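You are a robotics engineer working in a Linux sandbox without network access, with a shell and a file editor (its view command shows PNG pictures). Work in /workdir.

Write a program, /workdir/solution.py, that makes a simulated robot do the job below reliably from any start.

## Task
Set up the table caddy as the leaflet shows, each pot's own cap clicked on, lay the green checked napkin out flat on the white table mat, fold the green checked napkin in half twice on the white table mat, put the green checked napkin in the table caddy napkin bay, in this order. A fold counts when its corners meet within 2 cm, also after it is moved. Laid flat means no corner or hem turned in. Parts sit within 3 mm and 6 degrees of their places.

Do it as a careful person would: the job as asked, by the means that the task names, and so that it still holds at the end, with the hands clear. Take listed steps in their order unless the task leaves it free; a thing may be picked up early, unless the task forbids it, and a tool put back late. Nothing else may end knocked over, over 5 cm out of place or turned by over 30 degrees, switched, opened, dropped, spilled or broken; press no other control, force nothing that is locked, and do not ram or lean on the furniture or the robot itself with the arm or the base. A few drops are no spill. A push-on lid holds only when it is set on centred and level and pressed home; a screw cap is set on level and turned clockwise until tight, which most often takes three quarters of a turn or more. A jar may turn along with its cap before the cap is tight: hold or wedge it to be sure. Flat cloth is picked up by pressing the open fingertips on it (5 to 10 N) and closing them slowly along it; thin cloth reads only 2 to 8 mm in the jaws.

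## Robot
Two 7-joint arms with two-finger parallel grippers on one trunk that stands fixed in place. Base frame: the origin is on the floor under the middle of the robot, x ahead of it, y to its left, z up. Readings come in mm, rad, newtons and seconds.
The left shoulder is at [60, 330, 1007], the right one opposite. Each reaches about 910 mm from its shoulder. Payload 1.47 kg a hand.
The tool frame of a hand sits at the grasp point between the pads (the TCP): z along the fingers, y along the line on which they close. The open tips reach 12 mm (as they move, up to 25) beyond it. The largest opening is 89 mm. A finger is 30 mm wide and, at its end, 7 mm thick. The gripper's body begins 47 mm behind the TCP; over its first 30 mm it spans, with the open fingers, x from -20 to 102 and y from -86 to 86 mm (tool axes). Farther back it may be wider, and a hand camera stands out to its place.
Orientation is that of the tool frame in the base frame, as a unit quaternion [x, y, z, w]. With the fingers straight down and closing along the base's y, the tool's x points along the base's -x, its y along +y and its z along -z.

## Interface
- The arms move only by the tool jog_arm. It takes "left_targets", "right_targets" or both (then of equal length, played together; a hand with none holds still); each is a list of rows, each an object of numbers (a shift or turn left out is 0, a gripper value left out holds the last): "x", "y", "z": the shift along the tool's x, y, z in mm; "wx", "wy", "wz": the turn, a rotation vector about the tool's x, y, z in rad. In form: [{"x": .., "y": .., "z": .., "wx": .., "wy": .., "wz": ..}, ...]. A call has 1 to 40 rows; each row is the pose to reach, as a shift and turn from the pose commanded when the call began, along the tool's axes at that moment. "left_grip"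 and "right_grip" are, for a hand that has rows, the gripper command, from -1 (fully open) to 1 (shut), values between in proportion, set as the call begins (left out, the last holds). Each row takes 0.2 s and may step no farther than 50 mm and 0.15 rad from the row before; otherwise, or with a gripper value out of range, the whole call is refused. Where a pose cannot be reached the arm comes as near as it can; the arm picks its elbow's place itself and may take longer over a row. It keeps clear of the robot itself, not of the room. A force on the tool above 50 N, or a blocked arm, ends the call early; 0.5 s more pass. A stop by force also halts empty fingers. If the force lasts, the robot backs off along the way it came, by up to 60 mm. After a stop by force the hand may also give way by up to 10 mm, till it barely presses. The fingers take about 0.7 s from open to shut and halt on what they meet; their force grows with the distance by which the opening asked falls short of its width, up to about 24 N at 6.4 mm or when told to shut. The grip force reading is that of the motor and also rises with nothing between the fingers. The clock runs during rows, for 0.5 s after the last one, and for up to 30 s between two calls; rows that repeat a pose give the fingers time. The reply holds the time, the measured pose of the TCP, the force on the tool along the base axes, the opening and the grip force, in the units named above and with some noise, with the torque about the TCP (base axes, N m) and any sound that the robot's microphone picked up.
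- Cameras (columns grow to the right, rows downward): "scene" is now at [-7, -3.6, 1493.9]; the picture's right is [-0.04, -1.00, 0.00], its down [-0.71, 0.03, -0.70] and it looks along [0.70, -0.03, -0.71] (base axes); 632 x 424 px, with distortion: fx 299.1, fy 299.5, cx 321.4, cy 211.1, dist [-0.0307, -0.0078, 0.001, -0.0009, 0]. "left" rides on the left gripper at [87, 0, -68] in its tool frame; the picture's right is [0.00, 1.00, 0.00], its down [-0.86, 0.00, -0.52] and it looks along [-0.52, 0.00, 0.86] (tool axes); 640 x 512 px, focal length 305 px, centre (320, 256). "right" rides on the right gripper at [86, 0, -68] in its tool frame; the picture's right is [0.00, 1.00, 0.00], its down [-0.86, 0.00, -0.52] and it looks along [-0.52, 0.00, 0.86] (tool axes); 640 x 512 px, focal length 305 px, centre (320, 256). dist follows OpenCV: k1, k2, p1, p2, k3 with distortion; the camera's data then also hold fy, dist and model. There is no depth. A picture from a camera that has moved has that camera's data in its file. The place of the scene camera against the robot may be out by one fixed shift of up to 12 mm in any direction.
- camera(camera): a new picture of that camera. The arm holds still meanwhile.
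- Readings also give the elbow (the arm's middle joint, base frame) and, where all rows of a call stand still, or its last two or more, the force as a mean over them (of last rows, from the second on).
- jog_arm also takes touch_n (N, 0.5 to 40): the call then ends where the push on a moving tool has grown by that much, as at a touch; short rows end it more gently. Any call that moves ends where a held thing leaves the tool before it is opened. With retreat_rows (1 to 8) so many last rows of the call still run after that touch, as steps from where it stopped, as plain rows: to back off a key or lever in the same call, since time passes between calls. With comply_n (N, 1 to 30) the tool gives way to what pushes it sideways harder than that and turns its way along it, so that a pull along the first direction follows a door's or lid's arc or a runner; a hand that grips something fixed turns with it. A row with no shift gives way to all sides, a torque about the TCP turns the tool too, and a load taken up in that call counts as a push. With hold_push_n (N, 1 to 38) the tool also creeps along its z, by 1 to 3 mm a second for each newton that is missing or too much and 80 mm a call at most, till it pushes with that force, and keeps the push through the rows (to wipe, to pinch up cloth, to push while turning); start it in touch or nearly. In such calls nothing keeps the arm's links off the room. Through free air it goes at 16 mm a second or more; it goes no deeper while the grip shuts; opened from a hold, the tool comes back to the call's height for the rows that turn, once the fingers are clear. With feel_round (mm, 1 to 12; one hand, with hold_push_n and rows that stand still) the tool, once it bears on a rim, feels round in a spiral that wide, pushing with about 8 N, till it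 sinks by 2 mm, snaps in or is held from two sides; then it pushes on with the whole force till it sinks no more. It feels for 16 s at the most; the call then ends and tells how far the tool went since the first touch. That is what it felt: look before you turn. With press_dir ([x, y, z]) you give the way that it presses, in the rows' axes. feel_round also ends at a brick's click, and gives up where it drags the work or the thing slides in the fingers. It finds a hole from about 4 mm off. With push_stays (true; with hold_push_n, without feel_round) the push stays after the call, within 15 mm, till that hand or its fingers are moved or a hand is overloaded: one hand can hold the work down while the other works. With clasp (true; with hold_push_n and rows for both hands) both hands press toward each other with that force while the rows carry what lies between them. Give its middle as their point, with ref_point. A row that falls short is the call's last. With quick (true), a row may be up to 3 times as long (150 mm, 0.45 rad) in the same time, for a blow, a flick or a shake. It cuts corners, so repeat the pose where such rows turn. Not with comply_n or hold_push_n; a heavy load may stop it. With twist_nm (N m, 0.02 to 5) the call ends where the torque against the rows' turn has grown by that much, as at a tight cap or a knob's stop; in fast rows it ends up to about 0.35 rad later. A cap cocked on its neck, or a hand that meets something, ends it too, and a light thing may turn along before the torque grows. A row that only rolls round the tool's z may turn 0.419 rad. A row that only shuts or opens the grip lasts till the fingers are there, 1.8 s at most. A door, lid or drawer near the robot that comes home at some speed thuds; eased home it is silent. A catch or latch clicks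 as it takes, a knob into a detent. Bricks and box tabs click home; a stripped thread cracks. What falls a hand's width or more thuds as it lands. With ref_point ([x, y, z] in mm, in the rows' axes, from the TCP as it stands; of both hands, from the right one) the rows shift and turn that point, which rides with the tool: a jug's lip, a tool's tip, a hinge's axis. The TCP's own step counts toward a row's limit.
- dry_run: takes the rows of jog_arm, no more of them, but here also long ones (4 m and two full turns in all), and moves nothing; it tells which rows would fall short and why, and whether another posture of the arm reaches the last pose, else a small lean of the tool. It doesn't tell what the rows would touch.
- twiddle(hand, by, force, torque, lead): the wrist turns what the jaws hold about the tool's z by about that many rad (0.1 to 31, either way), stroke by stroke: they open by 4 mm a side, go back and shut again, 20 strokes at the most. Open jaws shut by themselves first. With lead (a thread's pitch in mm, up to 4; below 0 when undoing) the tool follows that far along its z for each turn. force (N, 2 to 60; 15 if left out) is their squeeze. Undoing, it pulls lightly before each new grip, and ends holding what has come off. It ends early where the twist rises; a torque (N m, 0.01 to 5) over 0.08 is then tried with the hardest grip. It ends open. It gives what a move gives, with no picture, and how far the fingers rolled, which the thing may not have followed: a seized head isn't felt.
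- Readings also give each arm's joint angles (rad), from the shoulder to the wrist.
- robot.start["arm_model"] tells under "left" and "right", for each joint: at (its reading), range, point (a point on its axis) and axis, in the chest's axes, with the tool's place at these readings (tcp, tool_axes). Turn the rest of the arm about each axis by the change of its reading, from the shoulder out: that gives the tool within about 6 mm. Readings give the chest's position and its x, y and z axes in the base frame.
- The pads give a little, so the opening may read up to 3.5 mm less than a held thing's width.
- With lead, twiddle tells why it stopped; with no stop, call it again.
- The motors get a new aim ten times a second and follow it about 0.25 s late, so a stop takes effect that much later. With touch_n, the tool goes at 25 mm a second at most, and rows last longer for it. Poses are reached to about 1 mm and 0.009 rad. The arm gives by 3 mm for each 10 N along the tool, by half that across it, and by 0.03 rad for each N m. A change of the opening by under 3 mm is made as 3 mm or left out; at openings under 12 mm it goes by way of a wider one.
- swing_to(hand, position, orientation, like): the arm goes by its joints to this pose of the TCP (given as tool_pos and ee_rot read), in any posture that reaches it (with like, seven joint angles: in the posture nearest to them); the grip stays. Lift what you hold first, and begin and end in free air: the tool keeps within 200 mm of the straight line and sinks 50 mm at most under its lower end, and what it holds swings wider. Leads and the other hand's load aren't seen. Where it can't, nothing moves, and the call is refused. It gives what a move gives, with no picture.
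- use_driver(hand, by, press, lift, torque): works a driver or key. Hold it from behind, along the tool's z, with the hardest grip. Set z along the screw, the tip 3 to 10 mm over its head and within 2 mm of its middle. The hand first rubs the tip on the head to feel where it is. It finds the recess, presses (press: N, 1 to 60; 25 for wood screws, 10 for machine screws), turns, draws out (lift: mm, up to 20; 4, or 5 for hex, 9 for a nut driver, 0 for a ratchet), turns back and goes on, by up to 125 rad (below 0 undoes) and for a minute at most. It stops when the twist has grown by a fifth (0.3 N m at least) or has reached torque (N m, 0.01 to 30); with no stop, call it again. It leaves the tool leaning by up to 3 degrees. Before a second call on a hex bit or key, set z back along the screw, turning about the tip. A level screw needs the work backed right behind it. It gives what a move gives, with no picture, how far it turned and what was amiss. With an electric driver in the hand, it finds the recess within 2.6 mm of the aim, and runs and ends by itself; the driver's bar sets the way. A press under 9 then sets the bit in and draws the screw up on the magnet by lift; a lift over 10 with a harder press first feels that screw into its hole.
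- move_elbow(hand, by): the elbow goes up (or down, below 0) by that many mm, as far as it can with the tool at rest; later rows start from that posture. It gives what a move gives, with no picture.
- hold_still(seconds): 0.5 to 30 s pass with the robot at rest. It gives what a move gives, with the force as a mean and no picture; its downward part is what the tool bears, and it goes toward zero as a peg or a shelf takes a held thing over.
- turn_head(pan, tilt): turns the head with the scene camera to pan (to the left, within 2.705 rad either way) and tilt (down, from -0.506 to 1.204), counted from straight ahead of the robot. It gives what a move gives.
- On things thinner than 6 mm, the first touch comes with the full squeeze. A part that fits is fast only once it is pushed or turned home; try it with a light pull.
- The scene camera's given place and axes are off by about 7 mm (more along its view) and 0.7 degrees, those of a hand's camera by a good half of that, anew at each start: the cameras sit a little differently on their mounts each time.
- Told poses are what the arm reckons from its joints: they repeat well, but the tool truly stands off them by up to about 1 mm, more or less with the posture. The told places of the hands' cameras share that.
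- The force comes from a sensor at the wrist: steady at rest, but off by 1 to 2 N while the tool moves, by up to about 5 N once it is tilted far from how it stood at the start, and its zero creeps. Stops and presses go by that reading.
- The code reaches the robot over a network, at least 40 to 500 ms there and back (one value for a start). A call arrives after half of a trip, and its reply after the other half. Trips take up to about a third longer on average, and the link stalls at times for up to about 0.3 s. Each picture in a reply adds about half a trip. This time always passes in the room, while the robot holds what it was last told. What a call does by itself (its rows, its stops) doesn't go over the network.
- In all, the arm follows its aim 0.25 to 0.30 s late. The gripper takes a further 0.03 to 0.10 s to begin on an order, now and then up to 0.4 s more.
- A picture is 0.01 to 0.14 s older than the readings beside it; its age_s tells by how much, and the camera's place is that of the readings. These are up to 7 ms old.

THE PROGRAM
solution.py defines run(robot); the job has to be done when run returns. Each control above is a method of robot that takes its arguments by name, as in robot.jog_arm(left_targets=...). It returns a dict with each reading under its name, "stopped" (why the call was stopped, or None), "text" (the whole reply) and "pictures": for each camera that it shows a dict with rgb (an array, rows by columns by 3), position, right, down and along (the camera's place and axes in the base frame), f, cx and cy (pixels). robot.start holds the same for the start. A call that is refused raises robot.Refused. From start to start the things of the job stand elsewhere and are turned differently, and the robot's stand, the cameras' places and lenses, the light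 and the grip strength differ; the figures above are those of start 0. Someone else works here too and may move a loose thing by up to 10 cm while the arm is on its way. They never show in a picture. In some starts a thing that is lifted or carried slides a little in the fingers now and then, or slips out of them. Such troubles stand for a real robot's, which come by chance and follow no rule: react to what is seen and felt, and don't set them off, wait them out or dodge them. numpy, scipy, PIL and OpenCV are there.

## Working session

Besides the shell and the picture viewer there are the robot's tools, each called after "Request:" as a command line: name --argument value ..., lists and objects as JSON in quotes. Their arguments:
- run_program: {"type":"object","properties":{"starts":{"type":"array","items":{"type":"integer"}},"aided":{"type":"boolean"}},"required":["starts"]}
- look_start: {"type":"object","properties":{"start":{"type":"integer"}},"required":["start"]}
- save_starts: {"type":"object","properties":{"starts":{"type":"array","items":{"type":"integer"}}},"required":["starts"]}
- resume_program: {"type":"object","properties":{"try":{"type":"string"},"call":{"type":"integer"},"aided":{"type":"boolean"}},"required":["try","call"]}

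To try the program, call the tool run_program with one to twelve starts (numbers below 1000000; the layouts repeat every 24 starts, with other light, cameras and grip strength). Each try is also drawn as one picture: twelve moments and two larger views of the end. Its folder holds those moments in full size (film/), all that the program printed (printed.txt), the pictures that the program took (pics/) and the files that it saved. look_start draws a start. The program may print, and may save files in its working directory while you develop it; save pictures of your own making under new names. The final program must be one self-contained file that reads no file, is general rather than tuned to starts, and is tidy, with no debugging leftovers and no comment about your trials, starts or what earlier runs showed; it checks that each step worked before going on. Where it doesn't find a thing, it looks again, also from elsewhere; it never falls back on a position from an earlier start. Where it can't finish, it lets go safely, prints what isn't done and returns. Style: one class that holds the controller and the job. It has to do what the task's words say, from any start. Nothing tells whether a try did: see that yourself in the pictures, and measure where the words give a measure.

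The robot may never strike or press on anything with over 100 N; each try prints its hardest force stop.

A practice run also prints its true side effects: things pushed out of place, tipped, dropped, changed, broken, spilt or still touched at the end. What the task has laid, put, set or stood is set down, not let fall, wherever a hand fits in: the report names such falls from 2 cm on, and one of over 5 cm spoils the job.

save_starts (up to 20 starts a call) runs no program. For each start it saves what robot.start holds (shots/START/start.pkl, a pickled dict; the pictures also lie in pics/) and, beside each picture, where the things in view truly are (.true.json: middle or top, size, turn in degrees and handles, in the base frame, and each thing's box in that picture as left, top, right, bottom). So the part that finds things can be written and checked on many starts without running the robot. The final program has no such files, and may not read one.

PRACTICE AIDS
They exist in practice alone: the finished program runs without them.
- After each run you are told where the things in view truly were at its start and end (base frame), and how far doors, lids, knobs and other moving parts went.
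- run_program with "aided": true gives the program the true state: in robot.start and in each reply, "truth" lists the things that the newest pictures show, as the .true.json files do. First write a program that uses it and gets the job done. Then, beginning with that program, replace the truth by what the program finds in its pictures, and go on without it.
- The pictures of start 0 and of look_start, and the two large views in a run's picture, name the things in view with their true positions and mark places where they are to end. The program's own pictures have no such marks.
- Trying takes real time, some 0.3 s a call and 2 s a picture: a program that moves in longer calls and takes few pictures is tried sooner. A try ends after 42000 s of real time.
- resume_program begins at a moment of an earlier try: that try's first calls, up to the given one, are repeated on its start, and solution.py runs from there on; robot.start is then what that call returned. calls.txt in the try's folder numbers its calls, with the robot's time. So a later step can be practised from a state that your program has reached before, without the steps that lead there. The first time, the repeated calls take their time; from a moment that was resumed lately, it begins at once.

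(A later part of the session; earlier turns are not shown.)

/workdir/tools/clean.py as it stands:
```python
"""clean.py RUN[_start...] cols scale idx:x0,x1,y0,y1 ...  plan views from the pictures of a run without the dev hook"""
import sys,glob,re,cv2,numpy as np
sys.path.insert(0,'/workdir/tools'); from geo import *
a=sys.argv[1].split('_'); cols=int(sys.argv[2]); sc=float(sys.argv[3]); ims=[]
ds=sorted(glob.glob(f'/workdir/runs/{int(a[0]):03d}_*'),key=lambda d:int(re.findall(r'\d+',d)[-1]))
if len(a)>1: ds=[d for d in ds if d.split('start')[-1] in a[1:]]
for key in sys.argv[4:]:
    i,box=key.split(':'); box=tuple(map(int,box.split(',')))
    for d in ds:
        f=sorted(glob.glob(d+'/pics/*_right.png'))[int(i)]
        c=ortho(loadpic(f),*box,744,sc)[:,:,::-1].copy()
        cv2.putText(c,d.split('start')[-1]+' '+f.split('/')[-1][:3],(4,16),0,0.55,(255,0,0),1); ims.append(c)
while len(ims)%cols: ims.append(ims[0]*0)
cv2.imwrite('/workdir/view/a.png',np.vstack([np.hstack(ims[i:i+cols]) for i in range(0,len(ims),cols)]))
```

View /workdir/view/a.png

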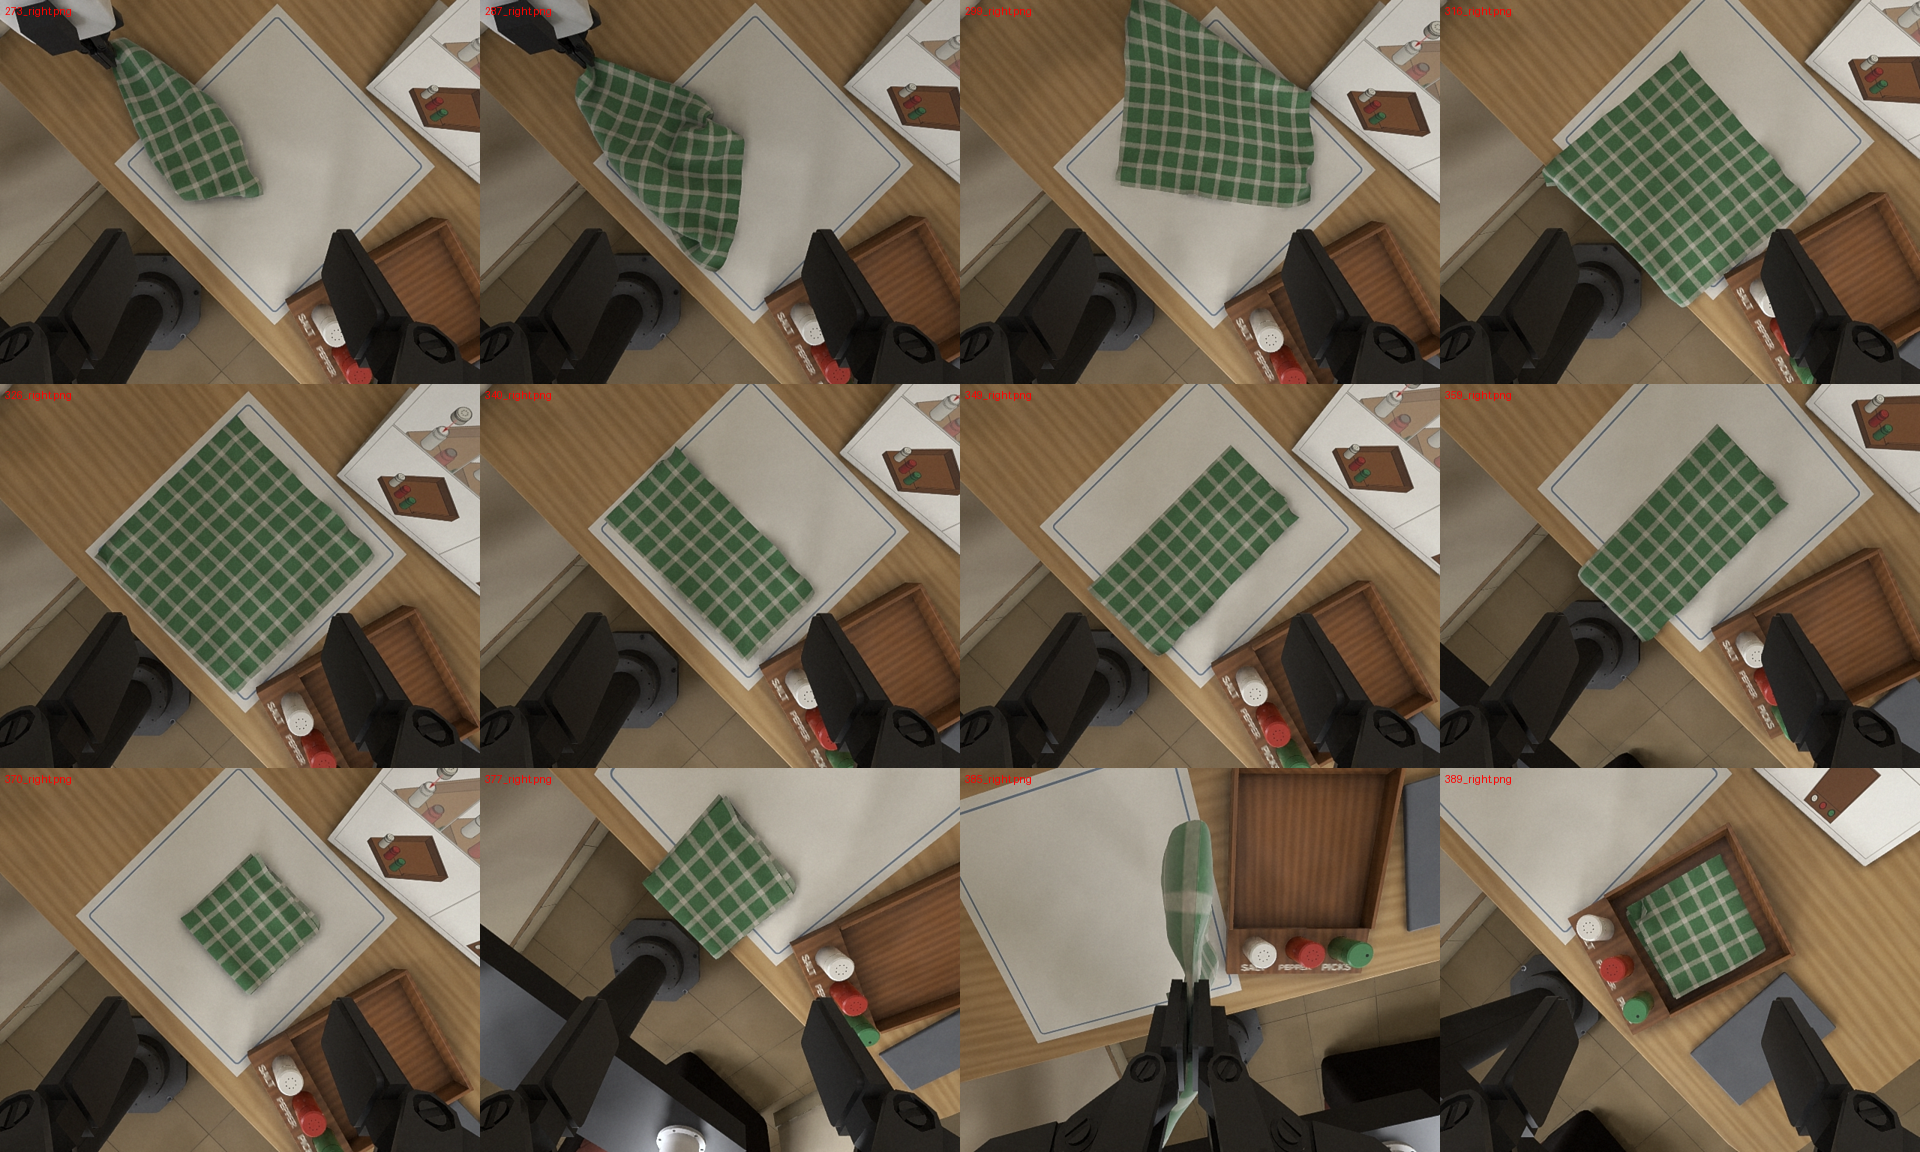

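```bash
cd /workdir && python3 tools/clean.py 43_163 3 1.5 -8:500,940,-130,310 -7:500,940,-130,310 -6:480,920,-130,310 -4:500,940,-130,310 -3:460,900,-130,310 -1:500,940,-430,10
```

```text
(no output)
```

View /workdir/view/a.png

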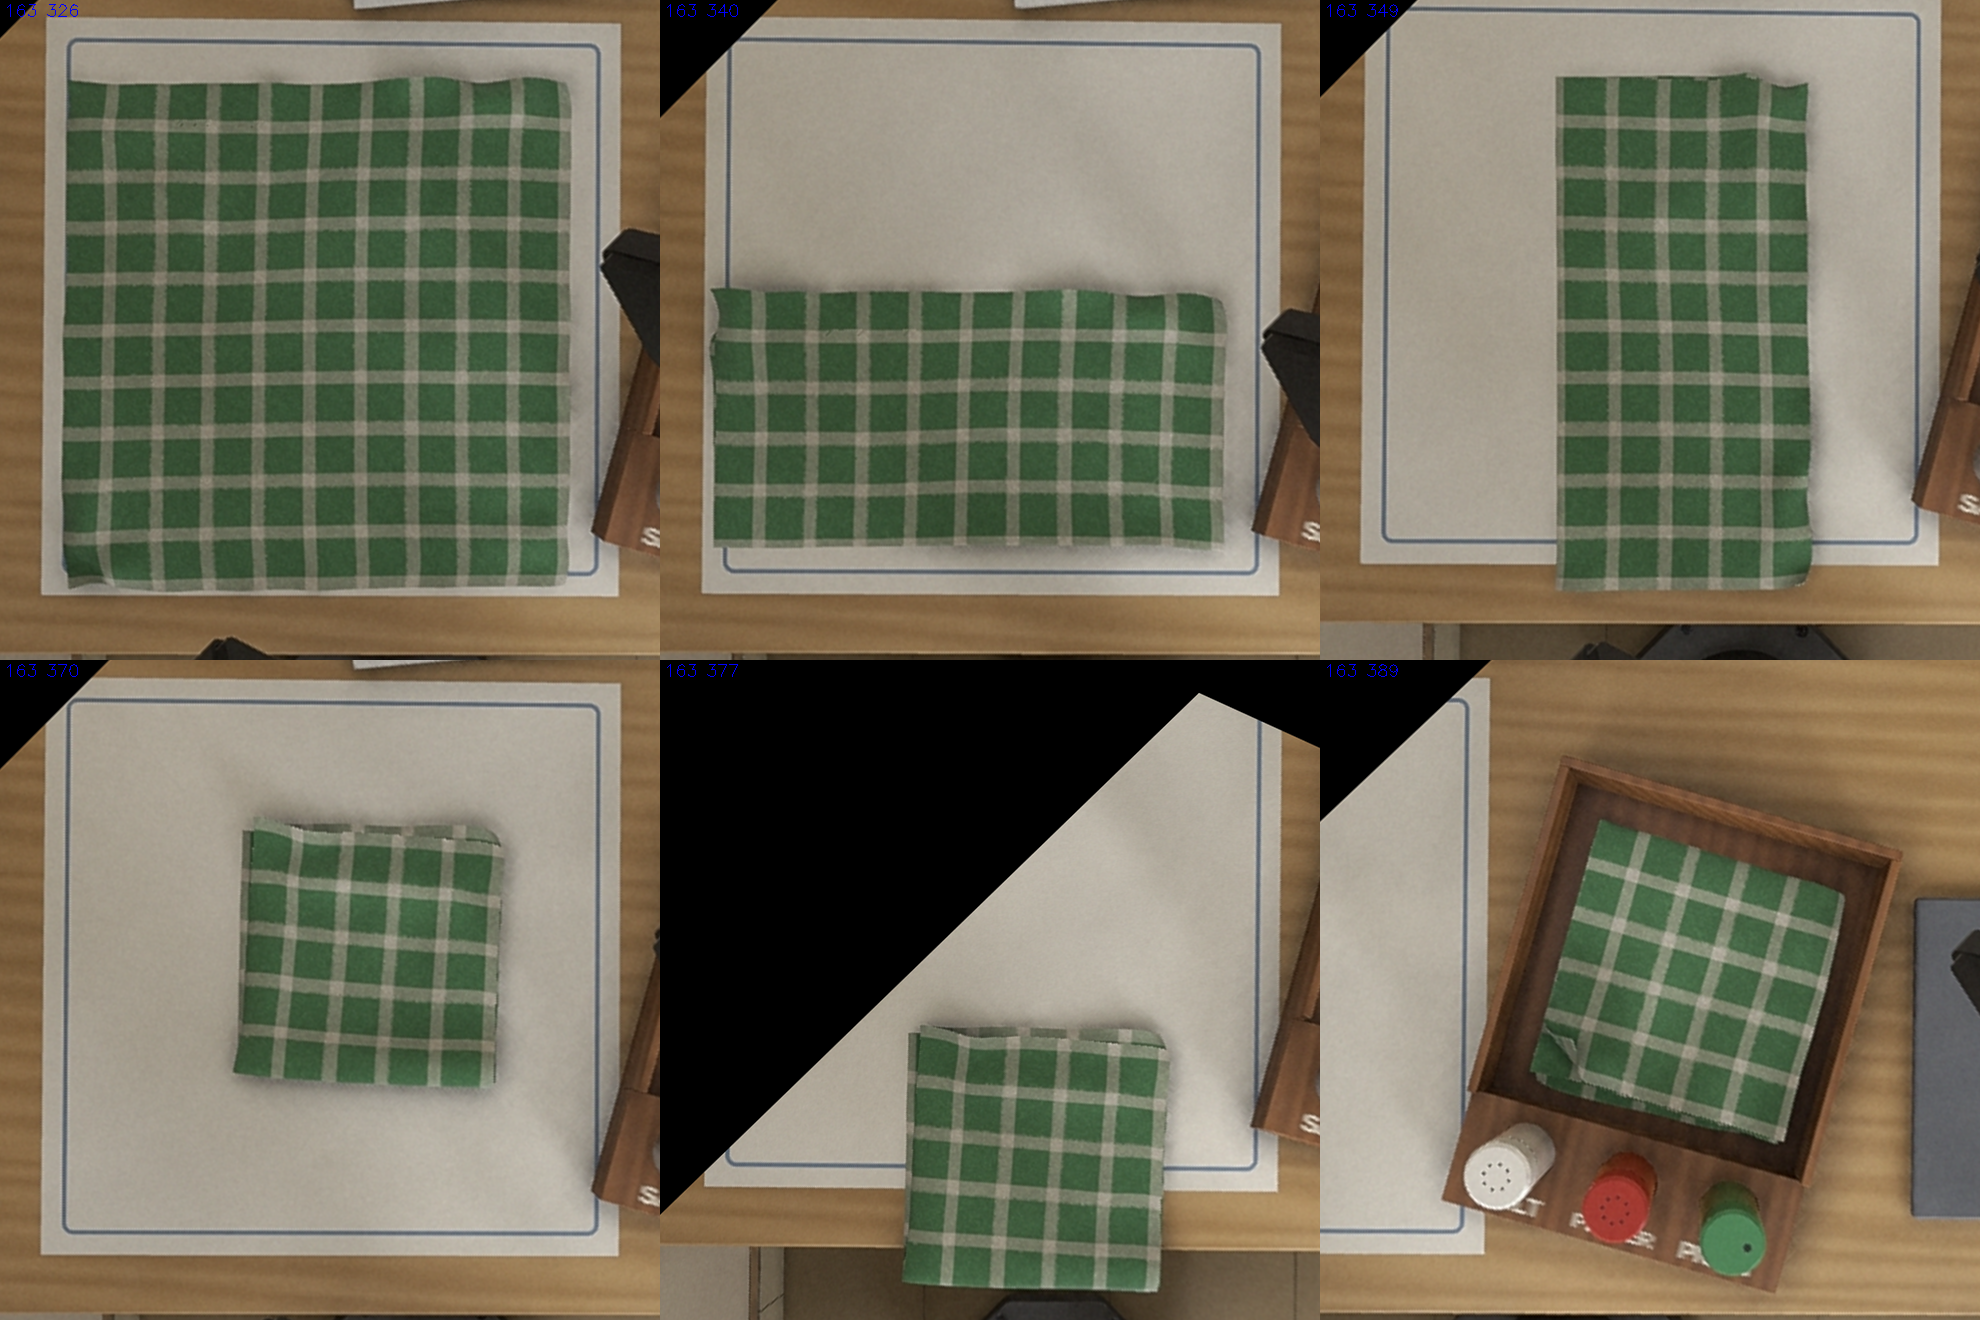

